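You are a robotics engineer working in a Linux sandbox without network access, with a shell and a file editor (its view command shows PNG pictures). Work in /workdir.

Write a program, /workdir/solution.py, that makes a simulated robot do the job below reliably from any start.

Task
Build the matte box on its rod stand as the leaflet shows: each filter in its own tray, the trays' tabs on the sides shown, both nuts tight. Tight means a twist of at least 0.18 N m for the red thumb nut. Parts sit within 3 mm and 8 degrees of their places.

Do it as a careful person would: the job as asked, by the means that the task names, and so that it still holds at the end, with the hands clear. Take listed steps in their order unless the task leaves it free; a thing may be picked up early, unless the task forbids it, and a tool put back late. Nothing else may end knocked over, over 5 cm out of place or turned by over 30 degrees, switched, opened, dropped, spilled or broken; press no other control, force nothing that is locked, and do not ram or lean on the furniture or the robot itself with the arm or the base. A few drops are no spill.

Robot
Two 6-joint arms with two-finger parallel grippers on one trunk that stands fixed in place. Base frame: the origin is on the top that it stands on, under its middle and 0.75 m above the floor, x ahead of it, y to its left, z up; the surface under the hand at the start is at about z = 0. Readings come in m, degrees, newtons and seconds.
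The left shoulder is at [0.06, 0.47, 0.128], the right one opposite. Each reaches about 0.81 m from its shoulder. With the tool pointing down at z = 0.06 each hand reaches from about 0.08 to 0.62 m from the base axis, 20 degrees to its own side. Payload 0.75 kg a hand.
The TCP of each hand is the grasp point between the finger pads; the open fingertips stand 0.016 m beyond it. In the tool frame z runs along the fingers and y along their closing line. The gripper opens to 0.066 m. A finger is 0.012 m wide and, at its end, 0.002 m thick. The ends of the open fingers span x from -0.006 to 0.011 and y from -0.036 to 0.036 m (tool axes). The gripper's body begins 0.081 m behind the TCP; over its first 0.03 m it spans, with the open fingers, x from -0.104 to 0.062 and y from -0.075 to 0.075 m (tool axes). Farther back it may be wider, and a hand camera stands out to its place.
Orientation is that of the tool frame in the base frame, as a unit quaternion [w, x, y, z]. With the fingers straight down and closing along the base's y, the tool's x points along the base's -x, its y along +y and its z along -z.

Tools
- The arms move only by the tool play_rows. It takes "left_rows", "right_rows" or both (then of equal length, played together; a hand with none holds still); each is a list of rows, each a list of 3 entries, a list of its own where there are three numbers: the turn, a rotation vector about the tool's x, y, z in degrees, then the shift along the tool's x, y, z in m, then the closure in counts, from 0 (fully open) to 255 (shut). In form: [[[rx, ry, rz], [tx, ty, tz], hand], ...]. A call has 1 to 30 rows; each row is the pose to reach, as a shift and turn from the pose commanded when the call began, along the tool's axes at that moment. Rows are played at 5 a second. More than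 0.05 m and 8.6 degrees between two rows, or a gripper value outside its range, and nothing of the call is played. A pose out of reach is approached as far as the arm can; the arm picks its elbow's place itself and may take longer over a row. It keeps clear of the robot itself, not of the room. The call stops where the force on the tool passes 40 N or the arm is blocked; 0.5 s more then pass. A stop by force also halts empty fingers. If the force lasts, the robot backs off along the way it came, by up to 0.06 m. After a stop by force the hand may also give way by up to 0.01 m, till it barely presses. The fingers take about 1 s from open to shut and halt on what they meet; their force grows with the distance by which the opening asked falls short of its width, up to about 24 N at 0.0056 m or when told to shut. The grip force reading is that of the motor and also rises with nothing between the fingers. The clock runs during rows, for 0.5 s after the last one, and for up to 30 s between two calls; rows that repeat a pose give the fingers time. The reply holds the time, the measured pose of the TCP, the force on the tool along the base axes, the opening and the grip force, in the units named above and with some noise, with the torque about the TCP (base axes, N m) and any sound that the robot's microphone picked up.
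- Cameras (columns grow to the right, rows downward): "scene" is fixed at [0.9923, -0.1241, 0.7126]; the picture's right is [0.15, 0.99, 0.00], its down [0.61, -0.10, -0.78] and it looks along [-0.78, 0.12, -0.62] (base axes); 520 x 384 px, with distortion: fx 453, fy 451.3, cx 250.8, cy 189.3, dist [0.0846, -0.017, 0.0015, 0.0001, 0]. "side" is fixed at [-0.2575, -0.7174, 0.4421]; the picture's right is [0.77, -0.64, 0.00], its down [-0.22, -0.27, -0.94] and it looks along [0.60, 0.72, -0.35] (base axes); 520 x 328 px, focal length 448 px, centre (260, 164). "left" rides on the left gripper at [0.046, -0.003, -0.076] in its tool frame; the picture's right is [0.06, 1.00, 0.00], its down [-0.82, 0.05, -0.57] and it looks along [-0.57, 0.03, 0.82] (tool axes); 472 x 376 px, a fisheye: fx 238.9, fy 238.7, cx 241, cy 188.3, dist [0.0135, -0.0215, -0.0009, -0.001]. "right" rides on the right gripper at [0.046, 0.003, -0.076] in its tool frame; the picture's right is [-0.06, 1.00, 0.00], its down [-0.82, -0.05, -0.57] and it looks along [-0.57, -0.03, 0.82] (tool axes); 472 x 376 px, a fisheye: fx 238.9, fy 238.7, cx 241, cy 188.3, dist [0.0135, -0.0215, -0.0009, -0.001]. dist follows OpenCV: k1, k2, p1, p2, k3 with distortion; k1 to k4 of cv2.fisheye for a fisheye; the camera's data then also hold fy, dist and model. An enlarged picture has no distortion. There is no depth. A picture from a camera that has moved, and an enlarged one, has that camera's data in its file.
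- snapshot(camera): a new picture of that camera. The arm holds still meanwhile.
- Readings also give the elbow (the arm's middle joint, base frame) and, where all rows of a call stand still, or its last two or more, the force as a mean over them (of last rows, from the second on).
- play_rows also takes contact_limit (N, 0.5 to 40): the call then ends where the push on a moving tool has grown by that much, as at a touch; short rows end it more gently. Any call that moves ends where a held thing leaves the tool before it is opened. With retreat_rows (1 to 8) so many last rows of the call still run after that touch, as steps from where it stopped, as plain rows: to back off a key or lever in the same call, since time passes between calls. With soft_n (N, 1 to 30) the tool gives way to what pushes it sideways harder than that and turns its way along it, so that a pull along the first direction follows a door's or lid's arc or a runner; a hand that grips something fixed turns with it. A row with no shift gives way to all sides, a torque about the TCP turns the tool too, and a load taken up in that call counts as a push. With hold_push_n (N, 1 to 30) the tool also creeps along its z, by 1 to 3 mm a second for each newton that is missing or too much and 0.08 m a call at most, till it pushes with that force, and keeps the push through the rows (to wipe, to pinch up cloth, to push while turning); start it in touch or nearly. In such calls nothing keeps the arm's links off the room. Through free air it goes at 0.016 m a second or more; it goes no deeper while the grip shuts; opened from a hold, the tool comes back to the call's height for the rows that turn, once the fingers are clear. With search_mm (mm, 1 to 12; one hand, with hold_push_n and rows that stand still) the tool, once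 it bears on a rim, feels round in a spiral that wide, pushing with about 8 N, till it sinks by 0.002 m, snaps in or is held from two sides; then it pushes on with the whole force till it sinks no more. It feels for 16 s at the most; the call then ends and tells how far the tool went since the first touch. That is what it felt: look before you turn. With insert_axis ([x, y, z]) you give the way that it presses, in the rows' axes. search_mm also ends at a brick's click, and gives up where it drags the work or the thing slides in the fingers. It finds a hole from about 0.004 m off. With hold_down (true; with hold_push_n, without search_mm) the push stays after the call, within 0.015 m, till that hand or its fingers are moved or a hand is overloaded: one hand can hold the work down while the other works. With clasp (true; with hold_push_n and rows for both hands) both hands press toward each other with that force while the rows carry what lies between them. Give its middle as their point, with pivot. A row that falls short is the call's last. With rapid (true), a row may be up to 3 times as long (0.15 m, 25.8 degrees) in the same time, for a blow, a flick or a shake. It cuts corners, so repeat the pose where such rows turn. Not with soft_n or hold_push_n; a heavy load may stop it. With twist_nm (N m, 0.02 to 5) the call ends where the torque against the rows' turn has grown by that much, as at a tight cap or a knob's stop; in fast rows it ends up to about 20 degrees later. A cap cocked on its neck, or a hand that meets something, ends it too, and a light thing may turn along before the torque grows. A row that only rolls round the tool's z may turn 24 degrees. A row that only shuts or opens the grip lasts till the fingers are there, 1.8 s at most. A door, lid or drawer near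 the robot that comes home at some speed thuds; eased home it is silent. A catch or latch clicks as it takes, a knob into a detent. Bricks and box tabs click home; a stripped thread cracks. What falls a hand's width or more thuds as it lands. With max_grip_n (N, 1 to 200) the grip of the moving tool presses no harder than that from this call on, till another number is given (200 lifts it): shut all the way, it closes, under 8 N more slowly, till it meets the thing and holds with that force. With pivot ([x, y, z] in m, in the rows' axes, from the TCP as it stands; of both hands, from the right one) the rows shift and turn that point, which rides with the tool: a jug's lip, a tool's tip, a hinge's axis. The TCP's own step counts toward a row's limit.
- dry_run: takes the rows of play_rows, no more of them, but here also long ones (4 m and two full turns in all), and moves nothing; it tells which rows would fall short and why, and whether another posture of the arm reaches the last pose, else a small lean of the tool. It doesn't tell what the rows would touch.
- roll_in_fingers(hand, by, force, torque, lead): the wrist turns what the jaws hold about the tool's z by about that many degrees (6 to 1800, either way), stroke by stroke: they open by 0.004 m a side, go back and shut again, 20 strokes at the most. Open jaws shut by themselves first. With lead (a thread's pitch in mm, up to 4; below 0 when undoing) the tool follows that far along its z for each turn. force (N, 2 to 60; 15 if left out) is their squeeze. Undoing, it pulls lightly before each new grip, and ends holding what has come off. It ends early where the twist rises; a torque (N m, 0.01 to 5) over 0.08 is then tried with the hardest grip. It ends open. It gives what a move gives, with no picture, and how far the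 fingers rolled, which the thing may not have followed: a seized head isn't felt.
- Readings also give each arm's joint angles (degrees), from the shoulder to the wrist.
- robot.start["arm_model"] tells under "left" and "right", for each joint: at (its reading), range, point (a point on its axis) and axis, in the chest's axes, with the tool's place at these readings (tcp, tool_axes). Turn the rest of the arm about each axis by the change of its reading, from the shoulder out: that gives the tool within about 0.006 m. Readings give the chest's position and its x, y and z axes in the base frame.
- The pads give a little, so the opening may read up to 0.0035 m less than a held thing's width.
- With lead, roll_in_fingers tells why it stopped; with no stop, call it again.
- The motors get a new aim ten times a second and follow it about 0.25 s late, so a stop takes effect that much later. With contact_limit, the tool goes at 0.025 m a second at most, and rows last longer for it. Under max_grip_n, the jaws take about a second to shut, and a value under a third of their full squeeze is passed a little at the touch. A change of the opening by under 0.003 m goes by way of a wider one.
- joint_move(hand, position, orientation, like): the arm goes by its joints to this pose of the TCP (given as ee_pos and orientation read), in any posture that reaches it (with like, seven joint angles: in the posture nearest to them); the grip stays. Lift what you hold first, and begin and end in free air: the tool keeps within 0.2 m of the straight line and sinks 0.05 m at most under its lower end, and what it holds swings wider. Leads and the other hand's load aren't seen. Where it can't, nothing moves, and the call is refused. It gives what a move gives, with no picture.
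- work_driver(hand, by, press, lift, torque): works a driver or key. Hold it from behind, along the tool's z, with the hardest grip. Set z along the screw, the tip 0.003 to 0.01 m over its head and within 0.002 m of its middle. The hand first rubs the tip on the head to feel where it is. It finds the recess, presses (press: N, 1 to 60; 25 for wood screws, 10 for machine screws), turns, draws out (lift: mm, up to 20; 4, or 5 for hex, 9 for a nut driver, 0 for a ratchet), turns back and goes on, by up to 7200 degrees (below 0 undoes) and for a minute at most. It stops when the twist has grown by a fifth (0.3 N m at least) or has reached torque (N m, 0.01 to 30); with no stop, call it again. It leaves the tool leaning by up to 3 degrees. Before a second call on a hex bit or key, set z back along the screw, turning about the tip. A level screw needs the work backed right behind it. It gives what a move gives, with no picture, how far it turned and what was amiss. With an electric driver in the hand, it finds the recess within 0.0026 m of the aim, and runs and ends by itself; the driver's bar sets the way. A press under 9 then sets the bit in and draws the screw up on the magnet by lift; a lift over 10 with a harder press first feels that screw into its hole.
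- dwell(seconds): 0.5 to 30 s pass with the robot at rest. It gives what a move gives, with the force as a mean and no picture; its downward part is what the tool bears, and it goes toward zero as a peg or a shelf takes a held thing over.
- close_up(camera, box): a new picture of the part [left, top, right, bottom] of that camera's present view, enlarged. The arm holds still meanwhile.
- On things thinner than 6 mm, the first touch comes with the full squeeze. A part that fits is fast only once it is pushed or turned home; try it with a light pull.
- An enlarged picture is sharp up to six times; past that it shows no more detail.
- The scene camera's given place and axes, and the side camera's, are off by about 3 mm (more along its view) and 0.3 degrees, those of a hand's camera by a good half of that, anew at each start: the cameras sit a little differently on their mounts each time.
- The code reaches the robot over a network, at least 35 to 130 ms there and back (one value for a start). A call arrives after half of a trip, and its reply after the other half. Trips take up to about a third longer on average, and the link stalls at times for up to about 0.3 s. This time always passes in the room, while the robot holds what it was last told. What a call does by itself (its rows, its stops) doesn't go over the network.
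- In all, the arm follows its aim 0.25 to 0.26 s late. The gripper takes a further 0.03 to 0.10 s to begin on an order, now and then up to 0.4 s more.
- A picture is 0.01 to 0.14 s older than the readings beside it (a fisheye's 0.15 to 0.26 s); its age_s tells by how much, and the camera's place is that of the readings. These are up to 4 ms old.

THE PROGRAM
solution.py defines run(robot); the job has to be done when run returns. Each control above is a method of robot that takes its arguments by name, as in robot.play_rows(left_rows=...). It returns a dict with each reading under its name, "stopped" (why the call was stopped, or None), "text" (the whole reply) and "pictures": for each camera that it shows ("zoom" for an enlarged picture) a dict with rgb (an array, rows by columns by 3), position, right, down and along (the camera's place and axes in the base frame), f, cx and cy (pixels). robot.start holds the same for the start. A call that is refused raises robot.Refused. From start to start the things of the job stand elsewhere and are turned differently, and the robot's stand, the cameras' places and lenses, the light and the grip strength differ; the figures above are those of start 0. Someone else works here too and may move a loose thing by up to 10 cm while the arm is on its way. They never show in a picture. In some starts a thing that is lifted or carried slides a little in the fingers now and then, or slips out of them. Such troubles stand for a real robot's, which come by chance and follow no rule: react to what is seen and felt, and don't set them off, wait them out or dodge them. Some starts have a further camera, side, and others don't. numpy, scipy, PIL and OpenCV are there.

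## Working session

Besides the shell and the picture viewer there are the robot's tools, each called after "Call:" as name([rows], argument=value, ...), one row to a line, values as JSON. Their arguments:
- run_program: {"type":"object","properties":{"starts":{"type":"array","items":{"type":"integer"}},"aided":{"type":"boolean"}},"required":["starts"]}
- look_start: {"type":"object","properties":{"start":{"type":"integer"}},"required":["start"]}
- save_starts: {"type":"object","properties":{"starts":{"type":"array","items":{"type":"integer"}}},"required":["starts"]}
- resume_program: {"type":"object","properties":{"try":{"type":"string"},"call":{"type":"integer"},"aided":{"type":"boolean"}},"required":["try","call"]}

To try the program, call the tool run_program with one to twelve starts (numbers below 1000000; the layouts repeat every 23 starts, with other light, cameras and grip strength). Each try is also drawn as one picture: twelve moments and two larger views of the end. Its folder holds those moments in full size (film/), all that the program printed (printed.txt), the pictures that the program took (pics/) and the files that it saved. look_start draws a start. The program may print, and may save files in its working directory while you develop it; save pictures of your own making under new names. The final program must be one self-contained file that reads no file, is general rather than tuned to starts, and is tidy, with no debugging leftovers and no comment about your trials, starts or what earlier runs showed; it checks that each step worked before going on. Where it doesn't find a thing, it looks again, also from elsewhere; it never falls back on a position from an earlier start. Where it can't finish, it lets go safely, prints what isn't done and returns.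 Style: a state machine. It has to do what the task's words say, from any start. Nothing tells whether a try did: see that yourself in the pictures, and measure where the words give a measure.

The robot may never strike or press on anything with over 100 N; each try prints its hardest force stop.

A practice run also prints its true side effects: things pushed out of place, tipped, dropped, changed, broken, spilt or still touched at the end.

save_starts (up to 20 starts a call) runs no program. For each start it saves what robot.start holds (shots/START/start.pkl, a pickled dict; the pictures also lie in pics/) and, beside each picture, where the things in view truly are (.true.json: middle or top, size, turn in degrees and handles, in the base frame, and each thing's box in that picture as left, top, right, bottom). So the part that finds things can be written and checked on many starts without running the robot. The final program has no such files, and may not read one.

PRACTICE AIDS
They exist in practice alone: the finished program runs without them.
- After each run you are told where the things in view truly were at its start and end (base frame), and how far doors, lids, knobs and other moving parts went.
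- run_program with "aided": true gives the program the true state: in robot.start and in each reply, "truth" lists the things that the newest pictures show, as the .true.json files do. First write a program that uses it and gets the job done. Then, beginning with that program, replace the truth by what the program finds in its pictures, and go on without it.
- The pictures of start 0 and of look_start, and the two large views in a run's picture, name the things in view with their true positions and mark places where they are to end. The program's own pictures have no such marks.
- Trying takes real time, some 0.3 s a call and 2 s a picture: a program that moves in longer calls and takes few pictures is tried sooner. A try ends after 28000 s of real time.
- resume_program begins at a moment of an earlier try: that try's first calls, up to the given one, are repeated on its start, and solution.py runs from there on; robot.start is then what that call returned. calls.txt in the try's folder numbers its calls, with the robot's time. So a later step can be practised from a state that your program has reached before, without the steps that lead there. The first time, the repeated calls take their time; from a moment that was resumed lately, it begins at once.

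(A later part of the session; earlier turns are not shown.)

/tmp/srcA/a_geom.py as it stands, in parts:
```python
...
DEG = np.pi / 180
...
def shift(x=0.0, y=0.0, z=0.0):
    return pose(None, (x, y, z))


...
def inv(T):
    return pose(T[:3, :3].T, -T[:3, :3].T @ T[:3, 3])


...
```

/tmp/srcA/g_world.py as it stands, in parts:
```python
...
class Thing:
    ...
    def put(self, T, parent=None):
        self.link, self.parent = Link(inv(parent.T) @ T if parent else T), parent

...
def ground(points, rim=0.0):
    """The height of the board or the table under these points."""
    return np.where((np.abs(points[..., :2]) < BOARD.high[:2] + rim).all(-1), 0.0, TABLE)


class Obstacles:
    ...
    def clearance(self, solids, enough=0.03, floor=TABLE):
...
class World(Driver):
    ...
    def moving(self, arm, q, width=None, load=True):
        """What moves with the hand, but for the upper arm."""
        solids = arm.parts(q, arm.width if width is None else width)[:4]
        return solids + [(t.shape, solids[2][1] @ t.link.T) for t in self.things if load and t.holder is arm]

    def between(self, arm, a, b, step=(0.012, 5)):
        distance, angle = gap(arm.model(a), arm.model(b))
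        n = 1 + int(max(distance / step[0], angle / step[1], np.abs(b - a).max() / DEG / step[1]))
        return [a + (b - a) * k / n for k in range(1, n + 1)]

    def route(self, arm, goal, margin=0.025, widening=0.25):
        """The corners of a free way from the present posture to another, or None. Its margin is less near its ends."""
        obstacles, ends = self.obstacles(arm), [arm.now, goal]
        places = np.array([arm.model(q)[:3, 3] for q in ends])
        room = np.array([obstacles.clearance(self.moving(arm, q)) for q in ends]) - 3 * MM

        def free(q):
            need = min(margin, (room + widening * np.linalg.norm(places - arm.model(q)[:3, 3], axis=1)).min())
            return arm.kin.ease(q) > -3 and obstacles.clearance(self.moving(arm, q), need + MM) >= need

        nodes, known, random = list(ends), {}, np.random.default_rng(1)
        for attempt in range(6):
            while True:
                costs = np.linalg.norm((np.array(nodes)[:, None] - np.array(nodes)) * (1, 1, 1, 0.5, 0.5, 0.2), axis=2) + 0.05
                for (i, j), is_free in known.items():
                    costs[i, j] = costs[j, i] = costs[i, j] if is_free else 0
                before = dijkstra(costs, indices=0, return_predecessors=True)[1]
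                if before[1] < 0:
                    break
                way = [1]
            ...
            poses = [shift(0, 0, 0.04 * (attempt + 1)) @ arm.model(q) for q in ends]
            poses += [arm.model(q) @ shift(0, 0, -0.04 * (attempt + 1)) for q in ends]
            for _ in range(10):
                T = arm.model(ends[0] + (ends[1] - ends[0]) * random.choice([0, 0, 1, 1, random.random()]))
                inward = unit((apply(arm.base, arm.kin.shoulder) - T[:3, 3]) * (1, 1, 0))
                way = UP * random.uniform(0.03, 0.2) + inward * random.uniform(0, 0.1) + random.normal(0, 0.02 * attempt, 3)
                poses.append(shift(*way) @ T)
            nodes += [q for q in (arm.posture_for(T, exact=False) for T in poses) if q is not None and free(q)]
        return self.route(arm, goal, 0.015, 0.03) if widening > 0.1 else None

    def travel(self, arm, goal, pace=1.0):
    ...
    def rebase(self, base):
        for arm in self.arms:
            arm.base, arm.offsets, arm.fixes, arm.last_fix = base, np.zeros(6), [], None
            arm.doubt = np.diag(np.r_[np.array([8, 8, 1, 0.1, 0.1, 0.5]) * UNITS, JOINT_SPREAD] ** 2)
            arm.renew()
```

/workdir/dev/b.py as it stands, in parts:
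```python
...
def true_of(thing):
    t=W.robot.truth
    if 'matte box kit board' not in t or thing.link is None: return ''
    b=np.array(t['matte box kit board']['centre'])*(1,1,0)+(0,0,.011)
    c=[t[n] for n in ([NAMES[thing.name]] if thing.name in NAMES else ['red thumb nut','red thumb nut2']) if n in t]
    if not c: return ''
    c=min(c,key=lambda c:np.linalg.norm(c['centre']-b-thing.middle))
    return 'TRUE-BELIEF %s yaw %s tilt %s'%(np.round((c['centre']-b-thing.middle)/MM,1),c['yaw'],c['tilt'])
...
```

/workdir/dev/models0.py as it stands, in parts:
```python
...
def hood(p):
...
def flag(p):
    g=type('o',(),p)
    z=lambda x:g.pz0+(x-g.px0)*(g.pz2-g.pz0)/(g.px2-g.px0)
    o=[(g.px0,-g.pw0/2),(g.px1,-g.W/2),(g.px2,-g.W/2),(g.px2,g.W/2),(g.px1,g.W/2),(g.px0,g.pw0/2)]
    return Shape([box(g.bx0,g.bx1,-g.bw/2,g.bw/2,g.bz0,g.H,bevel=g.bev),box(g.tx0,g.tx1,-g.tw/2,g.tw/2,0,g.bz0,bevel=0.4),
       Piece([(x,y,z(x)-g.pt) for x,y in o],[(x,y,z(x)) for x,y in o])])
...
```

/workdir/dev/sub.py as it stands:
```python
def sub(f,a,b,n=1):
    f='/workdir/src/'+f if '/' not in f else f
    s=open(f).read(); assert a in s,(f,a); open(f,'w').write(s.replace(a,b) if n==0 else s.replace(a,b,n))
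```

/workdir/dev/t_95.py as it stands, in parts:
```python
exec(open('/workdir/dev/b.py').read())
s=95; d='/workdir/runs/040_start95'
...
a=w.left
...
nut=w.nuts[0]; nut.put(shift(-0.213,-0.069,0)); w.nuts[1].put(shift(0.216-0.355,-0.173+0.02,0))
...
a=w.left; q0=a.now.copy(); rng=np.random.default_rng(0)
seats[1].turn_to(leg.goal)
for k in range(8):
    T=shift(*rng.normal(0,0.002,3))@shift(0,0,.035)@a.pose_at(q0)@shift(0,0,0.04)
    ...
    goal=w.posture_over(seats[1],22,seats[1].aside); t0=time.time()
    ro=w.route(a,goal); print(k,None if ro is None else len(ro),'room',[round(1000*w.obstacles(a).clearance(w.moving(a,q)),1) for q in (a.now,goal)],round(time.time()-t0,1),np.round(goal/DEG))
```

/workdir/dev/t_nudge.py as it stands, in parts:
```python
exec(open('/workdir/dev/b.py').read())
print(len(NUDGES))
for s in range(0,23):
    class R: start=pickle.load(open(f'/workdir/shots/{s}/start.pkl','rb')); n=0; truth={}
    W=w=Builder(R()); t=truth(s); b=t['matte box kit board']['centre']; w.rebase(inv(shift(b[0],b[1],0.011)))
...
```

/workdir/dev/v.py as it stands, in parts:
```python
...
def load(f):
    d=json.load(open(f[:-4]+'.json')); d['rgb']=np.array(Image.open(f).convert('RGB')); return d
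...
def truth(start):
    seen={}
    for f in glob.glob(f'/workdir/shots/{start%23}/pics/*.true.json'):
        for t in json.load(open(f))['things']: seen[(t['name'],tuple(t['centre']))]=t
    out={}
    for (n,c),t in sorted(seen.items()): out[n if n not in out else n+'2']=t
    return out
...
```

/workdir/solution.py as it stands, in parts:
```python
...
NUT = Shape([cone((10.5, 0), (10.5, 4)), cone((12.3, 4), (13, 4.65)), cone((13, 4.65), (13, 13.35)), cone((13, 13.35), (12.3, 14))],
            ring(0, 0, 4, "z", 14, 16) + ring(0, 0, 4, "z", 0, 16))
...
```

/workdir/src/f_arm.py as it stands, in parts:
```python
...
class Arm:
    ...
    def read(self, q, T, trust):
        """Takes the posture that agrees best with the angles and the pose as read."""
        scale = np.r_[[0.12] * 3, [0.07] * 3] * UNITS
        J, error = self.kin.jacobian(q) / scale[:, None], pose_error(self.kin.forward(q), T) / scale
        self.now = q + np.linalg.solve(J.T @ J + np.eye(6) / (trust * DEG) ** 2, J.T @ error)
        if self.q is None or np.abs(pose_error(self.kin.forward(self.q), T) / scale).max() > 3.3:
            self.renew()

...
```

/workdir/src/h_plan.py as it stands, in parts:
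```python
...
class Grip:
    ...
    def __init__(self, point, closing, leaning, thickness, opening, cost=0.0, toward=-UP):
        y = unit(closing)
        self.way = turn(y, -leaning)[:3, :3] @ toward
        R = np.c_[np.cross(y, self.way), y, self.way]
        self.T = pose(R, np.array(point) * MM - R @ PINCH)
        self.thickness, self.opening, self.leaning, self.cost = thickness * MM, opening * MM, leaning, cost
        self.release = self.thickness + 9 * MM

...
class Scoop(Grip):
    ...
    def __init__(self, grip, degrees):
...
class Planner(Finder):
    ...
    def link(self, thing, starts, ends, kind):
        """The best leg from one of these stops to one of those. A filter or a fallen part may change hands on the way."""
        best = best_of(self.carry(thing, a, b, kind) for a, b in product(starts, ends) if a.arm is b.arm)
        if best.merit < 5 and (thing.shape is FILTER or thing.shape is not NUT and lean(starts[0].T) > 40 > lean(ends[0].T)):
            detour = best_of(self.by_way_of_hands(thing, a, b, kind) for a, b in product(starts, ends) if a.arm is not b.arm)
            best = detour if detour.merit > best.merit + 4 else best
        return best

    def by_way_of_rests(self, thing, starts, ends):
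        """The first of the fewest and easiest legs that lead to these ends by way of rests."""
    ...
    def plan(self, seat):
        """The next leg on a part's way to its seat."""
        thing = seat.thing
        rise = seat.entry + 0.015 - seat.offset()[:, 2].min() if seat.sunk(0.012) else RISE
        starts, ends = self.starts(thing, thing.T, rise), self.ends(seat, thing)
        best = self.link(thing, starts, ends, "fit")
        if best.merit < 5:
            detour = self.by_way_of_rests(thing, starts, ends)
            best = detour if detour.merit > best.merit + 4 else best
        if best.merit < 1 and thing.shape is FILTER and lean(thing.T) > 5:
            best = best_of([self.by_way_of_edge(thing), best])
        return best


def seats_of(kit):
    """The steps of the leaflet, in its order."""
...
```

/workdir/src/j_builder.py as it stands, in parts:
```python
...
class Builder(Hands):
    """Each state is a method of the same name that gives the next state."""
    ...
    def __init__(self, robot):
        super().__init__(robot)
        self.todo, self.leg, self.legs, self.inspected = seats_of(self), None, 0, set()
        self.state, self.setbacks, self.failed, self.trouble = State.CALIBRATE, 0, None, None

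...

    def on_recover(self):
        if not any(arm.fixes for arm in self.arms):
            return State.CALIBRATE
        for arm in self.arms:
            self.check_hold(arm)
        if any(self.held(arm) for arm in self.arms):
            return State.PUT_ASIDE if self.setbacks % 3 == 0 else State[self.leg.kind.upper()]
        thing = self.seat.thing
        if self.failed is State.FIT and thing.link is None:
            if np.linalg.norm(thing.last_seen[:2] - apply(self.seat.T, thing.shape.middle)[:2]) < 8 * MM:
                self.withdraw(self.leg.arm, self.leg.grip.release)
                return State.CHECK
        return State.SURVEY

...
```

```bash
cd /workdir; python3 - <<'EOF'
import sys; sys.path.insert(0,'/workdir/dev')
from sub import sub
sub('g_world.py','''    def route(self, arm, goal, margin=0.025, widening=0.25):
        """The corners of a free way from the present posture to another, or None. Its margin is less near its ends."""
        obstacles, ends = self.obstacles(arm), [arm.now, goal]
''','''    def route(self, arm, goal):
        """The corners of a free way from the present posture to another, with as wide a margin as can be had; or None."""
        ways = (self.search_way(arm, goal, *rules) for rules in ((0.025, 0.25), (0.015, 0.03), (0.01, 0.0, 25)))
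        return next((way for way in ways if way is not None), None)

    def search_way(self, arm, goal, margin, widening, offshoots=0):
        """The corners of a way that keeps this margin, though less near its ends; or None. Offshoots feel along narrow lanes."""
        obstacles, ends = self.obstacles(arm), [arm.now, goal]
''')
sub('g_world.py','''        return self.route(arm, goal, 0.015, 0.03) if widening > 0.1 else None
''','''            for _ in range(offshoots):
                q = random.choice(ends * 4 + nodes) + random.normal(0, 1, 6) * (5, 3, 5, 8, 8, 15) * DEG
                nodes += [q] * bool(free(q))
        return None
''')
EOF
python3 - <<'EOF'
s=open('/workdir/dev/t_95.py').read()
s=s.replace("for k in range(8):","for k in range(16):").replace("np.round(goal/DEG))","'min',ro and round(1000*min(w.obstacles(a).clearance(w.moving(a,q)) for x,y in zip([a.now]+ro,ro) for q in w.between(a,x,y,(0.004,2))),1))\n    nut.put(shift(-0.213,-0.069,0)); a.width=0.046; t0=time.time(); print('    park',w.route(a,np.array([10,-35,100,0,100,0])*DEG) is not None,round(time.time()-t0,1))")
open('/workdir/dev/t_95.py','w').write(s)
EOF
python3 dev/t_95.py | sed -n '/----/,$p' | tail -32
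```

```text
0 3 room [6.0, 13.5] 0.4 min 4.1
    park True 0.9
1 4 room [6.8, 13.0] 0.5 min 4.7
    park True 1.0
2 4 room [3.9, 14.2] 0.5 min 2.9
    park True 1.1
3 4 room [8.4, 12.4] 1.0 min 8.9
    park True 0.7
4 4 room [7.6, 11.5] 0.9 min 9.3
    park True 0.8
5 4 room [7.4, 11.8] 0.9 min 4.8
    park True 0.9
6 3 room [4.7, 13.9] 0.7 min 1.2
    park True 1.2
7 4 room [7.1, 13.0] 1.0 min 5.0
    park True 0.9
8 5 room [5.6, 12.5] 0.9 min 0.8
    park True 0.8
9 4 room [7.8, 12.7] 0.9 min 5.0
    park True 0.8
10 4 room [7.5, 12.3] 0.9 min 8.0
    park True 0.8
11 3 room [5.3, 14.0] 0.4 min 3.5
    park True 0.8
12 4 room [7.2, 13.8] 0.9 min 4.7
    park True 0.8
13 4 room [8.3, 13.7] 0.8 min 5.9
    park True 0.8
14 3 room [4.2, 14.6] 0.4 min 2.5
    park True 1.1
15 3 room [4.2, 16.2] 0.8 min 3.0
    park True 0.8
```

```bash
cd /workdir; cat > dev/t_nutplan.py <<'EOF'
exec(open('/workdir/dev/b.py').read())
rng=np.random.default_rng(int(sys.argv[1]))
for s in range(int(sys.argv[1]),23,2):
    class R: start=pickle.load(open(f'/workdir/shots/{s}/start.pkl','rb')); n=0; truth={}
    W=w=Builder(R()); t=truth(s); b=np.array(t['matte box kit board']['centre']); w.rebase(inv(shift(b[0],b[1],0.011)))
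    seats=seats_of(w); w.hood.last_seen=w.flag.last_seen=np.zeros(3)
    seats[0].thing.put(seats[0].T,w.stand); out=[]
    names=[n for n in ('red thumb nut','red thumb nut2') if n in t]
    for nut,n in zip(w.nuts,names):
        c=np.array(t[n]['centre'])-b; nut.put(shift(c[0],c[1],ground(c)))
    for nut in w.nuts[:len(names)]:
        for seat in seats[1:3]:
            seat.thing=nut
            starts,ends=w.starts(nut,nut.T),w.ends(seat,nut); l=w.link(nut,starts,ends,'fit'); txt='%.1f'%l.merit
            if 5<=l.merit<9: txt+='->%.1f'%w.by_way_of_rests(nut,starts,ends).merit
            out.append(txt)
    print(s,b[:2],out,flush=True)
EOF
(timeout 200 python3 dev/t_nutplan.py 0 > /tmp/a0.txt 2>&1 &  timeout 200 python3 dev/t_nutplan.py 1 > /tmp/a1.txt 2>&1; wait); cat /tmp/a0.txt /tmp/a1.txt
```

```text
0 [ 0.405 -0.07 ] ['14.6', '14.6', '-0.5', '12.9']
2 [ 0.455 -0.12 ] ['14.3', '14.6', '-0.7', '12.9']
4 [ 0.455 -0.12 ] ['13.6', '13.6', '10.7', '10.7']
6 [ 0.405 -0.07 ] ['13.4', '14.5', '13.4', '14.5']
8 [ 0.455 -0.12 ] ['14.2', '14.6', '14.2', '14.6']
10 [ 0.405 -0.07 ] ['14.6', '14.6', '6.5->11.6', '12.9']
12 [ 0.355 -0.07 ] ['14.1', '14.6', '12.9', '12.9']
14 [ 0.455 -0.12 ] ['14.3', '14.6', '14.3', '14.6']
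16 [ 0.455 -0.07 ] ['14.0', '14.6', '2.0', '12.0']
18 [ 0.405 -0.07 ] ['14.6', '14.6', '13.4', '14.5']
20 [ 0.355 -0.07 ] ['14.6', '14.6', '14.1', '14.6']
22 [ 0.355 -0.07 ] ['13.8', '12.2', '14.6', '14.6']
1 [ 0.405 -0.07 ] ['-inf', '12.9', '13.4', '13.4']
3 [ 0.355 -0.02 ] ['-inf', '-inf', '11.0', '12.7']
5 [ 0.355 -0.07 ] ['13.8', '14.1', '14.6', '14.6']
7 [ 0.355 -0.02 ] ['12.4', '12.4', '11.0', '12.7']
9 [ 0.455 -0.12 ] ['14.3', '14.6', '13.1', '14.4']
11 [ 0.405 -0.07 ] ['12.6', '11.7', '13.4', '14.5']
13 [ 0.405 -0.07 ] ['14.6', '14.6', '14.6', '14.6']
15 [ 0.405 -0.07 ] ['13.4', '14.6', '13.4', '14.6']
17 [ 0.405 -0.07 ] ['13.4', '14.5', '9.6', '12.9']
19 [ 0.405 -0.07 ] ['13.4', '13.4', '13.4', '14.6']
21 [ 0.405 -0.07 ] ['14.4', '14.4', '13.4', '14.5']
```

```bash
cd /workdir; python3 - <<'EOF'
import sys; sys.path.insert(0,'/workdir/dev')
from sub import sub
sub('g_world.py','np.random.default_rng(1)\n        for attempt in range(6):','np.random.default_rng(self.seed)\n        for attempt in range(6):')
sub('g_world.py','''        super().__init__(robot)
        self.board =''','''        super().__init__(robot)
        self.seed = 1
        self.board =''')
sub('j_builder.py','''    def on_recover(self):
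''','''    def on_recover(self):
        self.seed += 1
''')
sub('h_plan.py','''        if best.merit < 5:
            detour = self.by_way_of_rests''','''        if best.merit < (8 if thing.shape is NUT else 5):
            detour = self.by_way_of_rests''')
EOF
grep -n "seed" src/*.py; python3 dev/t_95.py | sed -n '/----/,$p' | head -8 | cut -c1-100; python3 build.py; python3 -c "
import ast;ast.parse(open('solution.py').read())"; diff old/sol_0040.py solution.py; cp solution.py old/sol_0041.py; cp -r src old/src_0041
```

```text
src/g_world.py:74:        self.seed = 1
src/g_world.py:140:        nodes, known, random = list(ends), {}, np.random.default_rng(self.seed)
src/j_builder.py:206:        self.seed += 1
----
right rest 13.229080813378095 15
left [(15, -inf), (-15, -inf), (25, -inf), (-25, -inf), (35, -inf), (-35, -inf), (45, -inf), (-45, -
right [(15, 14.6), (-15, 12.2), (25, 14.4), (-25, 11.3), (35, 12.9), (-35, 9.7), (45, 11.6), (-45, 8
0 4 room [6.0, 8.9] 1.1 min 4.6
    park True 0.8
1 4 room [6.8, 8.3] 1.0 min 5.3
    park True 0.7
2756 lines
1093a1094
>         self.seed = 1
1144,1145c1145,1151
<     def route(self, arm, goal, margin=0.025, widening=0.25):
<         """The corners of a free way from the present posture to another, or None. Its margin is less near its ends."""
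---
>     def route(self, arm, goal):
>         """The corners of a free way from the present posture to another, with as wide a margin as can be had; or None."""
>         ways = (self.search_way(arm, goal, *rules) for rules in ((0.025, 0.25), (0.015, 0.03), (0.01, 0.0, 25)))
>         return next((way for way in ways if way is not None), None)
> 
>     def search_way(self, arm, goal, margin, widening, offshoots=0):
>         """The corners of a way that keeps this margin, though less near its ends; or None. Offshoots feel along narrow lanes."""
1154c1160
<         nodes, known, random = list(ends), {}, np.random.default_rng(1)
---
>         nodes, known, random = list(ends), {}, np.random.default_rng(self.seed)
1181c1187,1190
<         return self.route(arm, goal, 0.015, 0.03) if widening > 0.1 else None
---
>             for _ in range(offshoots):
>                 q = random.choice(ends * 4 + nodes) + random.normal(0, 1, 6) * (5, 3, 5, 8, 8, 15) * DEG
>                 nodes += [q] * bool(free(q))
>         return None
2105c2114
<         if best.merit < 5:
---
>         if best.merit < (8 if thing.shape is NUT else 5):
2712a2722
>         self.seed += 1
```

Call:
run_program(starts=[114,96,101,118], aided=false)

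```text
start 114: the program ran to its end; ended at 1489 s after 645 calls; force stops 0; side effects: none; picture: runs/042_start114/film.png
truly, at the start (base frame, m): filter housing middle [0.479, 0.234, 0.064], turned 166.0 degrees; blue filter tray middle [0.206, 0.08, 0.076], turned -90.0 degrees; yellow filter tray middle [0.184, 0.138, 0.076], turned 90.0 degrees; grey square filter middle [0.195, 0.242, 0.061], turned -90.0 degrees; orange square filter middle [0.195, 0.192, 0.061], turned -90.0 degrees; lens hood middle [0.239, -0.388, 0.072], turned 0.0 degrees; top flag middle [0.365, -0.342, 0.035], turned -90.0 degrees; red thumb nut middle [0.264, 0.28, 0.012], turned 23.0 degrees; red thumb nut middle [0.106, -0.321, 0.018], turned -68.0 degrees; rod stand middle [0.245, -0.075, 0.042], turned -90.0 degrees; matte box leaflet middle [0.516, -0.07, 0.144], turned -90.0 degrees; matte box kit board middle [0.355, -0.07, 0.024], turned -90.0 degrees
truly, at the end (base frame, m): filter housing middle [0.245, -0.058, 0.104], turned -90.0 degrees; blue filter tray middle [0.257, -0.077, 0.122], turned -89.0 degrees; yellow filter tray middle [0.234, -0.091, 0.122], turned 90.0 degrees; grey square filter middle [0.246, -0.077, 0.113], turned -89.0 degrees; orange square filter middle [0.245, -0.09, 0.113], turned 90.0 degrees; lens hood middle [0.246, -0.132, 0.118], turned -90.0 degrees; top flag middle [0.247, -0.173, 0.185], turned -90.0 degrees; red thumb nut middle [0.273, -0.025, 0.064], turned 152.0 degrees; red thumb nut middle [0.217, -0.025, 0.064], turned -35.0 degrees
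   89 s  housing: rest with the left hand
  126 s  housing: fit with the right hand
  193 s  housing: in its place
  193 s  first nut: fit with the left hand
  568 s  first nut: in its place
  568 s  second nut: fit with the right hand
  906 s  second nut: in its place
  906 s  blue tray: fit with the right hand
  983 s  blue tray: in its place
  983 s  grey filter: pass with the left hand
 1106 s  grey filter: in its place
 1106 s  yellow tray: fit with the left hand
 1187 s  yellow tray: in its place
 1187 s  orange filter: pass with the left hand
 1322 s  orange filter: in its place
 1322 s  hood: fit with the right hand
 1399 s  hood: in its place
 1399 s  flag: fit with the right hand
 1473 s  flag: in its place
The matte box is built.

start 96: the program ran to its end; ended at 1473 s after 623 calls; force stops 0; side effects: none; picture: runs/042_start96/film.png
truly, at the start (base frame, m): filter housing middle [0.458, 0.196, 0.064], turned 72.0 degrees; blue filter tray middle [0.306, 0.03, 0.076], turned -90.0 degrees; yellow filter tray middle [0.284, 0.088, 0.076], turned 90.0 degrees; grey square filter middle [0.295, 0.192, 0.061], turned -90.0 degrees; orange square filter middle [0.295, 0.142, 0.061], turned -90.0 degrees; lens hood middle [0.185, -0.35, 0.071], turned -116.0 degrees; top flag middle [0.465, -0.392, 0.035], turned -90.0 degrees; red thumb nut middle [0.262, -0.005, 0.018], turned -18.0 degrees; red thumb nut middle [0.427, -0.071, 0.018], turned -71.0 degrees; rod stand middle [0.345, -0.125, 0.042], turned -90.0 degrees; matte box kit board middle [0.455, -0.12, 0.024], turned -90.0 degrees; matte box leaflet middle [0.616, -0.12, 0.144], turned -90.0 degrees
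truly, at the end (base frame, m): filter housing middle [0.344, -0.108, 0.104], turned -90.0 degrees; blue filter tray middle [0.355, -0.126, 0.122], turned -90.0 degrees; yellow filter tray middle [0.333, -0.141, 0.122], turned 90.0 degrees; grey square filter middle [0.344, -0.126, 0.113], turned 90.0 degrees; orange square filter middle [0.344, -0.141, 0.113], turned 90.0 degrees; lens hood middle [0.344, -0.182, 0.118], turned -90.0 degrees; top flag middle [0.343, -0.222, 0.185], turned -90.0 degrees; red thumb nut middle [0.317, -0.075, 0.064], turned 118.0 degrees; red thumb nut middle [0.373, -0.075, 0.064], turned 159.0 degrees
   72 s  housing: rest with the left hand
  117 s  housing: fit with the right hand
  196 s  housing: in its place
  196 s  first nut: fit with the right hand
  588 s  first nut: in its place
  588 s  second nut: fit with the right hand
  900 s  second nut: in its place
  900 s  blue tray: fit with the right hand
  976 s  blue tray: in its place
  976 s  grey filter: pass with the left hand
 1095 s  grey filter: in its place
 1095 s  yellow tray: fit with the right hand
 1175 s  yellow tray: in its place
 1175 s  orange filter: pass with the left hand
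 1303 s  orange filter: in its place
 1303 s  hood: fit with the right hand
 1375 s  hood: in its place
 1375 s  flag: fit with the right hand
 1458 s  flag: in its place
The matte box is built.

start 101: the program ran to its end; ended at 1404 s after 625 calls; force stops 0; side effects: none; picture: runs/042_start101/film.png
truly, at the start (base frame, m): filter housing middle [0.484, 0.214, 0.064], turned -29.0 degrees; blue filter tray middle [0.306, 0.03, 0.076], turned -90.0 degrees; yellow filter tray middle [0.284, 0.088, 0.076], turned 90.0 degrees; grey square filter middle [0.295, 0.192, 0.061], turned -90.0 degrees; orange square filter middle [0.295, 0.142, 0.061], turned -90.0 degrees; lens hood middle [0.228, -0.294, 0.072], turned 87.0 degrees; top flag middle [0.271, -0.445, 0.012], turned -70.0 degrees; red thumb nut middle [0.489, 0.033, 0.018], turned 165.0 degrees; red thumb nut middle [0.463, -0.3, 0.018], turned -116.0 degrees; rod stand middle [0.345, -0.125, 0.042], turned -90.0 degrees; matte box kit board middle [0.455, -0.12, 0.024], turned -90.0 degrees; matte box leaflet middle [0.616, -0.12, 0.144], turned -90.0 degrees
truly, at the end (base frame, m): filter housing middle [0.344, -0.107, 0.104], turned -90.0 degrees; blue filter tray middle [0.355, -0.126, 0.122], turned -90.0 degrees; yellow filter tray middle [0.333, -0.14, 0.122], turned 90.0 degrees; grey square filter middle [0.344, -0.126, 0.113], turned 90.0 degrees; orange square filter middle [0.345, -0.14, 0.113], turned 91.0 degrees; lens hood middle [0.344, -0.181, 0.118], turned -90.0 degrees; top flag middle [0.343, -0.222, 0.185], turned -90.0 degrees; red thumb nut middle [0.373, -0.075, 0.064], turned 152.0 degrees; red thumb nut middle [0.317, -0.075, 0.064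], turned 117.0 degrees
   64 s  housing: rest with the left hand
  104 s  housing: fit with the right hand
  169 s  housing: in its place
  169 s  first nut: fit with the left hand
  520 s  first nut: in its place
  520 s  second nut: fit with the right hand
  839 s  second nut: in its place
  839 s  blue tray: fit with the right hand
  912 s  blue tray: in its place
  912 s  grey filter: pass with the left hand
 1022 s  grey filter: in its place
 1022 s  yellow tray: fit with the right hand
 1110 s  yellow tray: in its place
 1110 s  orange filter: pass with the left hand
 1232 s  orange filter: in its place
 1232 s  hood: fit with the right hand
 1310 s  hood: in its place
 1310 s  flag: fit with the right hand
 1388 s  flag: in its place
The matte box is built.

start 118: the program ran to its end; ended at 1481 s after 650 calls; force stops 0; side effects: none; picture: runs/042_start118/film.png
truly, at the start (base frame, m): filter housing middle [0.429, 0.28, 0.064], turned -80.0 degrees; blue filter tray middle [0.206, 0.13, 0.076], turned -90.0 degrees; yellow filter tray middle [0.184, 0.188, 0.076], turned 90.0 degrees; grey square filter middle [0.195, 0.292, 0.061], turned -90.0 degrees; orange square filter middle [0.195, 0.242, 0.061], turned -90.0 degrees; lens hood middle [0.074, -0.238, 0.067], turned 33.0 degrees; top flag middle [0.346, -0.391, 0.009], turned -114.0 degrees; red thumb nut middle [0.161, -0.023, 0.018], turned -130.0 degrees; red thumb nut middle [0.216, -0.173, 0.018], turned 95.0 degrees; rod stand middle [0.245, -0.025, 0.042], turned -90.0 degrees; matte box leaflet middle [0.516, -0.02, 0.144], turned -90.0 degrees; matte box kit board middle [0.355, -0.02, 0.024], turned -90.0 degrees
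truly, at the end (base frame, m): filter housing middle [0.244, -0.009, 0.104], turned -90.0 degrees; blue filter tray middle [0.255, -0.027, 0.122], turned -90.0 degrees; yellow filter tray middle [0.233, -0.041, 0.122], turned 90.0 degrees; grey square filter middle [0.243, -0.027, 0.113], turned -90.0 degrees; orange square filter middle [0.245, -0.041, 0.113], turned 90.0 degrees; lens hood middle [0.244, -0.082, 0.118], turned -90.0 degrees; top flag middle [0.244, -0.123, 0.185], turned -90.0 degrees; red thumb nut middle [0.273, 0.025, 0.064], turned -118.0 degrees; red thumb nut middle [0.217, 0.025, 0.064], turned -158.0 degrees
   66 s  first nut: rest with the right hand
  121 s  housing: fit with the left hand
  190 s  housing: in its place
  190 s  first nut: fit with the left hand
  566 s  first nut: in its place
  566 s  second nut: fit with the right hand
  904 s  second nut: in its place
  904 s  blue tray: fit with the left hand
  981 s  blue tray: in its place
  981 s  grey filter: pass with the left hand
 1011 s  setback in PASS: the left arm found no way
 1087 s  grey filter: in its place
 1087 s  yellow tray: fit with the left hand
 1175 s  yellow tray: in its place
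 1175 s  orange filter: pass with the left hand
 1310 s  orange filter: in its place
 1310 s  hood: fit with the right hand
 1385 s  hood: in its place
 1385 s  flag: fit with the right hand
 1465 s  flag: in its place
The matte box is built.
```

View /workdir/runs/042_start118/film.png

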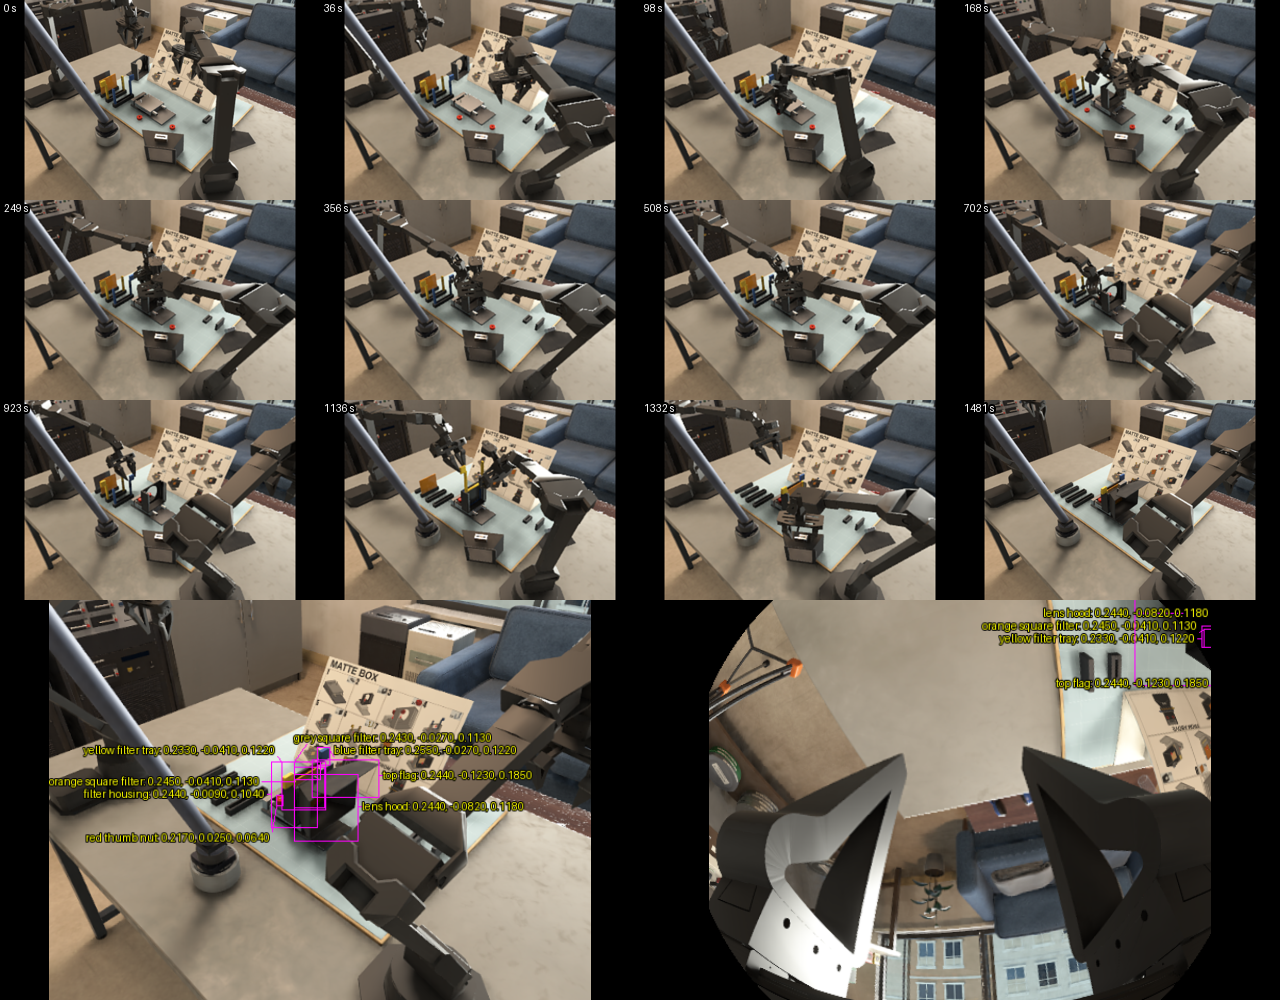

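```bash
cd /workdir; awk '$2>975 && $2<1030' runs/042_start118/calls.txt | tr '\n' ';'
```

```text
361 976.3 s play_rows;362 977.7 s play_rows;363 979.0 s play_rows;364 981.2 s play_rows;365 981.3 s snapshot;366 981.8 s snapshot;367 983.3 s close_up;368 983.3 s close_up;369 983.4 s close_up;370 983.5 s close_up;371 987.1 s play_rows;372 988.0 s joint_move;373 992.8 s play_rows;374 992.9 s snapshot;375 993.6 s close_up;376 996.0 s play_rows;377 997.4 s play_rows;378 998.8 s play_rows;379 1001.0 s play_rows;380 1002.5 s play_rows;381 1004.5 s play_rows;382 1009.2 s play_rows;383 1010.9 s play_rows;384 1011.8 s joint_move;385 1017.4 s play_rows;386 1022.3 s play_rows;387 1022.3 s snapshot;388 1022.8 s snapshot;389 1024.2 s close_up;390 1024.3 s close_up;391 1029.1 s play_rows;
```

Call:
run_program(starts=[107,109,110,111], aided=false)

```text
start 107: the program ran to its end; ended at 1420 s after 620 calls; force stops 0; side effects: none; picture: runs/043_start107/film.png
truly, at the start (base frame, m): filter housing middle [0.491, 0.268, 0.064], turned -178.0 degrees; blue filter tray middle [0.256, 0.08, 0.076], turned -90.0 degrees; yellow filter tray middle [0.234, 0.138, 0.076], turned 90.0 degrees; grey square filter middle [0.245, 0.242, 0.061], turned -90.0 degrees; orange square filter middle [0.245, 0.192, 0.061], turned -90.0 degrees; lens hood middle [0.167, -0.327, 0.072], turned 10.0 degrees; top flag middle [0.371, -0.317, 0.028], turned -12.0 degrees; red thumb nut middle [0.231, -0.215, 0.018], turned -109.0 degrees; red thumb nut middle [0.241, -0.286, 0.018], turned 83.0 degrees; rod stand middle [0.295, -0.075, 0.042], turned -90.0 degrees; matte box kit board middle [0.405, -0.07, 0.024], turned -90.0 degrees; matte box leaflet middle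 [0.566, -0.07, 0.144], turned -90.0 degrees
truly, at the end (base frame, m): filter housing middle [0.294, -0.058, 0.104], turned -90.0 degrees; blue filter tray middle [0.305, -0.076, 0.122], turned -90.0 degrees; yellow filter tray middle [0.283, -0.09, 0.122], turned 90.0 degrees; grey square filter middle [0.293, -0.076, 0.113], turned -90.0 degrees; orange square filter middle [0.294, -0.09, 0.113], turned 90.0 degrees; lens hood middle [0.294, -0.131, 0.118], turned -90.0 degrees; top flag middle [0.294, -0.172, 0.185], turned -90.0 degrees; red thumb nut middle [0.267, -0.025, 0.064], turned -5.0 degrees; red thumb nut middle [0.323, -0.025, 0.064], turned -142.0 degrees
   77 s  housing: fit with the left hand
  188 s  housing: in its place
  188 s  first nut: fit with the right hand
  201 s  first nut: fit with the right hand
  545 s  first nut: in its place
  545 s  second nut: fit with the right hand
  857 s  second nut: in its place
  857 s  blue tray: fit with the right hand
  929 s  blue tray: in its place
  929 s  grey filter: pass with the left hand
 1035 s  grey filter: in its place
 1035 s  yellow tray: fit with the left hand
 1060 s  setback in TAKE: the fingers missed the yellow tray
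 1060 s  yellow tray: fit with the right hand
 1137 s  yellow tray: in its place
 1137 s  orange filter: pass with the left hand
 1244 s  orange filter: in its place
 1244 s  hood: fit with the right hand
 1317 s  hood: in its place
 1317 s  flag: fit with the right hand
 1404 s  flag: in its place
The matte box is built.

start 109: the program ran to its end; ended at 1672 s after 713 calls; force stops 0; side effects: none; picture: runs/043_start109/film.png
truly, at the start (base frame, m): filter housing middle [0.387, 0.274, 0.064], turned -17.0 degrees; blue filter tray middle [0.256, 0.08, 0.076], turned -90.0 degrees; yellow filter tray middle [0.234, 0.138, 0.076], turned 90.0 degrees; grey square filter middle [0.245, 0.242, 0.061], turned -90.0 degrees; orange square filter middle [0.245, 0.192, 0.061], turned -90.0 degrees; lens hood middle [0.275, -0.351, 0.072], turned -2.0 degrees; top flag middle [0.415, -0.342, 0.035], turned -90.0 degrees; red thumb nut middle [0.207, -0.129, 0.018], turned 119.0 degrees; red thumb nut middle [0.129, -0.262, 0.007], turned 149.0 degrees; rod stand middle [0.295, -0.075, 0.042], turned -90.0 degrees; matte box kit board middle [0.405, -0.07, 0.024], turned -90.0 degrees; matte box leaflet middle [0.566, -0.07, 0.144], turned -90.0 degrees
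truly, at the end (base frame, m): filter housing middle [0.296, -0.058, 0.104], turned -90.0 degrees; blue filter tray middle [0.307, -0.076, 0.122], turned -90.0 degrees; yellow filter tray middle [0.285, -0.09, 0.122], turned 90.0 degrees; grey square filter middle [0.297, -0.076, 0.113], turned -90.0 degrees; orange square filter middle [0.297, -0.09, 0.113], turned 90.0 degrees; lens hood middle [0.296, -0.132, 0.118], turned -90.0 degrees; top flag middle [0.296, -0.172, 0.185], turned -90.0 degrees; red thumb nut middle [0.267, -0.025, 0.064], turned 24.0 degrees; red thumb nut middle [0.323, -0.025, 0.064], turned 140.0 degrees
  102 s  housing: fit with the left hand
  386 s  housing: in its place
  386 s  first nut: fit with the right hand
  810 s  first nut: in its place
  810 s  second nut: fit with the right hand
 1140 s  second nut: in its place
 1140 s  blue tray: fit with the right hand
 1213 s  blue tray: in its place
 1213 s  grey filter: pass with the left hand
 1319 s  grey filter: in its place
 1319 s  yellow tray: fit with the right hand
 1400 s  yellow tray: in its place
 1400 s  orange filter: pass with the left hand
 1504 s  orange filter: in its place
 1504 s  hood: fit with the right hand
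 1584 s  hood: in its place
 1584 s  flag: fit with the right hand
 1654 s  flag: in its place
The matte box is built.

start 110: the program ran to its end; ended at 1374 s after 613 calls; force stops 0; side effects: none; picture: runs/043_start110/film.png
truly, at the start (base frame, m): filter housing middle [0.48, 0.272, 0.064], turned -99.0 degrees; blue filter tray middle [0.256, 0.08, 0.076], turned -90.0 degrees; yellow filter tray middle [0.234, 0.138, 0.076], turned 90.0 degrees; grey square filter middle [0.245, 0.242, 0.061], turned -90.0 degrees; orange square filter middle [0.245, 0.192, 0.061], turned -90.0 degrees; lens hood middle [0.185, -0.24, 0.072], turned 3.0 degrees; top flag middle [0.415, -0.342, 0.035], turned -90.0 degrees; red thumb nut middle [0.439, -0.186, 0.018], turned 19.0 degrees; red thumb nut middle [0.37, 0.137, 0.018], turned 97.0 degrees; rod stand middle [0.295, -0.075, 0.042], turned -90.0 degrees; matte box kit board middle [0.405, -0.07, 0.024], turned -90.0 degrees; matte box leaflet middle [0.566, -0.07, 0.144], turned -90.0 degrees
truly, at the end (base frame, m): filter housing middle [0.294, -0.058, 0.104], turned -90.0 degrees; blue filter tray middle [0.306, -0.077, 0.122], turned -90.0 degrees; yellow filter tray middle [0.284, -0.091, 0.122], turned 90.0 degrees; grey square filter middle [0.295, -0.077, 0.113], turned -89.0 degrees; orange square filter middle [0.294, -0.091, 0.113], turned 90.0 degrees; lens hood middle [0.294, -0.132, 0.118], turned -90.0 degrees; top flag middle [0.295, -0.172, 0.185], turned -90.0 degrees; red thumb nut middle [0.323, -0.025, 0.064], turned 27.0 degrees; red thumb nut middle [0.267, -0.025, 0.064], turned 138.0 degrees
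   81 s  housing: rest with the left hand
  124 s  housing: fit with the right hand
  182 s  housing: in its place
  182 s  first nut: fit with the right hand
  561 s  first nut: in its place
  561 s  second nut: fit with the left hand
  858 s  second nut: in its place
  858 s  blue tray: fit with the right hand
  928 s  blue tray: in its place
  928 s  grey filter: pass with the left hand
 1038 s  grey filter: in its place
 1038 s  yellow tray: fit with the right hand
 1115 s  yellow tray: in its place
 1115 s  orange filter: pass with the left hand
 1214 s  orange filter: in its place
 1214 s  hood: fit with the right hand
 1282 s  hood: in its place
 1282 s  flag: fit with the right hand
 1356 s  flag: in its place
The matte box is built.

start 111: the program ran to its end; ended at 1501 s after 631 calls; force stops 0; side effects: none; picture: runs/043_start111/film.png
truly, at the start (base frame, m): filter housing middle [0.411, 0.268, 0.065], turned 119.0 degrees; blue filter tray middle [0.256, 0.08, 0.076], turned -90.0 degrees; yellow filter tray middle [0.234, 0.138, 0.076], turned 90.0 degrees; grey square filter middle [0.245, 0.242, 0.061], turned -90.0 degrees; orange square filter middle [0.245, 0.192, 0.061], turned -90.0 degrees; lens hood middle [0.126, -0.237, 0.07], turned -53.0 degrees; top flag middle [0.411, -0.426, 0.022], turned 63.0 degrees; red thumb nut middle [0.286, -0.349, 0.018], turned 8.0 degrees; red thumb nut middle [0.202, -0.004, 0.018], turned 24.0 degrees; rod stand middle [0.295, -0.075, 0.042], turned -90.0 degrees; matte box kit board middle [0.405, -0.07, 0.024], turned -90.0 degrees; matte box leaflet middle [0.566, -0.07, 0.144], turned -90.0 degrees
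truly, at the end (base frame, m): filter housing middle [0.295, -0.057, 0.104], turned -91.0 degrees; blue filter tray middle [0.306, -0.076, 0.122], turned -91.0 degrees; yellow filter tray middle [0.284, -0.089, 0.122], turned 89.0 degrees; grey square filter middle [0.296, -0.075, 0.113], turned -91.0 degrees; orange square filter middle [0.295, -0.09, 0.113], turned 89.0 degrees; lens hood middle [0.293, -0.131, 0.118], turned -91.0 degrees; top flag middle [0.292, -0.172, 0.185], turned -91.0 degrees; red thumb nut middle [0.323, -0.025, 0.064], turned -9.0 degrees; red thumb nut middle [0.267, -0.025, 0.064], turned -57.0 degrees
   88 s  housing: fit with the left hand
  240 s  housing: in its place
  240 s  first nut: fit with the right hand
  612 s  first nut: in its place
  612 s  second nut: fit with the right hand
  933 s  second nut: in its place
  933 s  blue tray: fit with the right hand
 1014 s  blue tray: in its place
 1014 s  grey filter: pass with the left hand
 1129 s  grey filter: in its place
 1129 s  yellow tray: fit with the right hand
 1218 s  yellow tray: in its place
 1218 s  orange filter: pass with the left hand
 1328 s  orange filter: in its place
 1328 s  hood: fit with the right hand
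 1395 s  hood: in its place
 1395 s  flag: fit with the right hand
 1483 s  flag: in its place
The matte box is built.
```

```bash
cd /workdir; for s in 111 110; do awk '$2>185 && $2<640 && $3!="play_rows" && $3!="joint_move"' runs/043_start$s/calls.txt | awk '{printf "%s@%d:%s ",$1,$2,substr($4,1,4)}' ; echo; echo; done | cut -c1-2500; ls shots | tr '\n' ' '
```

```text
70@187:play 71@190:play 72@192:play 73@199:play 74@205:play 75@207:play 76@209:play 77@210:snap 78@210:snap 79@217:clos 80@217:clos 81@221:play 82@224:play 83@227:play 84@229:play 85@229:snap 86@230:snap 87@231:clos 88@232:clos 89@234:play 90@236:play 91@238:play 92@240:play 93@240:snap 94@240:snap 95@241:clos 96@241:clos 97@242:clos 98@254:play 99@255:play 100@255:snap 101@256:clos 102@258:play 103@259:play 104@261:play 105@263:play 106@265:play 107@267:play 108@268:join 109@274:play 110@275:join 111@280:play 112@283:play 113@288:play 114@288:snap 115@289:snap 116@296:clos 117@296:clos 118@299:play 119@299:snap 120@300:snap 121@307:clos 122@307:clos 123@311:play 124@313:play 125@313:snap 126@314:snap 127@320:clos 128@321:clos 129@323:play 130@324:play 131@326:play 132@328:play 133@328:snap 134@328:snap 135@331:clos 136@331:clos 137@339:play 138@340:play 139@346:play 140@346:snap 141@347:clos 142@350:play 143@351:play 144@353:play 145@355:play 146@357:play 147@359:play 148@361:play 149@362:join 150@363:play 151@364:snap 152@364:clos 153@367:play 154@370:play 155@370:snap 156@371:clos 157@373:play 158@374:play 159@376:play 160@379:play 161@386:play 162@393:play 163@399:play 164@406:play 165@413:play 166@419:play 167@426:play 168@433:play 169@439:play 170@446:play 171@453:play 172@453:snap 173@453:clos 174@461:play 175@467:play 176@474:play 177@481:play 178@487:play 179@494:play 180@501:play 181@507:play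 182@514:play 183@521:play 184@527:play 185@534:play 186@540:play 187@547:play 188@554:play 189@554:snap 190@555:clos 191@557:play 192@561:play 193@565:play 194@569:play 195@573:play 196@575:play 197@576:play 198@578:play 199@580:play 200@581:join 201@583:play 202@584:play 203@587:play 204@588:play 205@593:play 206@597:play 207@601:play 208@605:play 209@606:play 210@608:play 211@609:play 212@611:play 213@612:join 214@612:snap 215@613:clos 216@616:play 217@621:play 218@623:join 219@629:play 220@629:snap 221@630:clos 222@632:play 223@634:play 224@635:play 225@637:play 226@639:play 

89@188:play 90@189:join 91@196:play 92@198:play 93@198:snap 94@198:clos 95@200:play 96@202:play 97@203:play 98@205:play 99@207:play 100@209:play 101@220:play 102@225:play 103@226:join 104@230:play 105@230:snap 106@231:snap 107@237:clos 108@238:clos 109@241:play 110@241:snap 111@241:snap 112@248:clos 113@248:clos 114@252:play 115@254:play 116@257:play 117@259:play 118@266:play 119@266:snap 120@266:snap 121@272:clos 122@272:clos 123@275:play 124@277:play 125@278:play 126@280:play 127@280:snap 128@281:snap 129@283:clos 130@283:clos 131@285:join 132@291:play 133@297:play 134@297:snap 135@298:clos 136@300:play 137@301:play 138@304:play 139@306:play 140@307:play 141@309:play 142@311:play 143@312:join 144@314:play 145@314:snap 146@314:clos 147@317:play 148@320:play 149@320:snap 150@321:clos 151@322:play 152@324:play 153@326:play 154@328:play 155@335:play 156@341:play 157@348:play 158@355:play 159@361:play 160@368:play 161@374:play 162@381:play 163@387:play 164@394:play 165@401:play 166@407:play 167@414:play 168@420:play 169@421:snap 170@421:clos 171@428:play 172@435:play 173@441:play 174@448:play 175@455:play 176@461:play 177@468:play 178@474:play 179@481:play 180@488:play 181@494:play 182@501:play 183@501:snap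 184@501:clos 185@504:play 186@508:play 187@512:play 188@516:play 189@520:play 190@521:play 191@522:play 192@524:play 193@526:play 194@526:join 195@528:play 196@530:play 197@532:play 198@534:play 199@536:play 200@538:play 201@542:play 202@546:play 203@550:play 204@554:play 205@555:play 206@556:play 207@558:play 208@560:play 209@560:join 210@560:snap 211@561:clos 212@563:play 213@570:play 214@570:snap 215@571:clos 216@573:play 217@574:play 218@575:play 219@578:play 220@579:play 221@581:play 222@587:play 223@588:play 224@594:play 225@594:snap 226@594:snap 227@595:clos 228@595:clos 229@599:play 230@599:snap 231@599:snap 232@600:clos 233@600:clos 234@604:play 235@607:play 236@609:play 237@609:snap 238@610:snap 239@611:clos 240@611:clos 241@613:play 242@615:play 243@616:play 244@618:play 245@618:snap 246@618:snap 247@621:clos 248@622:clos 249@629:play 250@630:join 251@632:play 252@632:snap 253@633:clos 254@635:play 255@636:play 256@638:play 

0 1 10 108 11 12 13 14 15 16 17 18 19 2 20 21 22 23 24 25 26 27 28 29 3 30 31 32 33 34 35 36 37 38 39 4 5 52 53 56 59 6 7 8 9 95 
```

Call:
save_starts(starts=[111,110,114,118])

```text
shots/111: start.pkl, pics/000_scene.true.json, pics/000_right.true.json, pics/000_left.true.json, pics/000_side.true.json
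shots/110: start.pkl, pics/000_scene.true.json, pics/000_right.true.json, pics/000_left.true.json, pics/000_side.true.json
shots/114: start.pkl, pics/000_scene.true.json, pics/000_right.true.json, pics/000_left.true.json, pics/000_side.true.json
shots/118: start.pkl, pics/000_scene.true.json, pics/000_right.true.json, pics/000_left.true.json, pics/000_side.true.json
```

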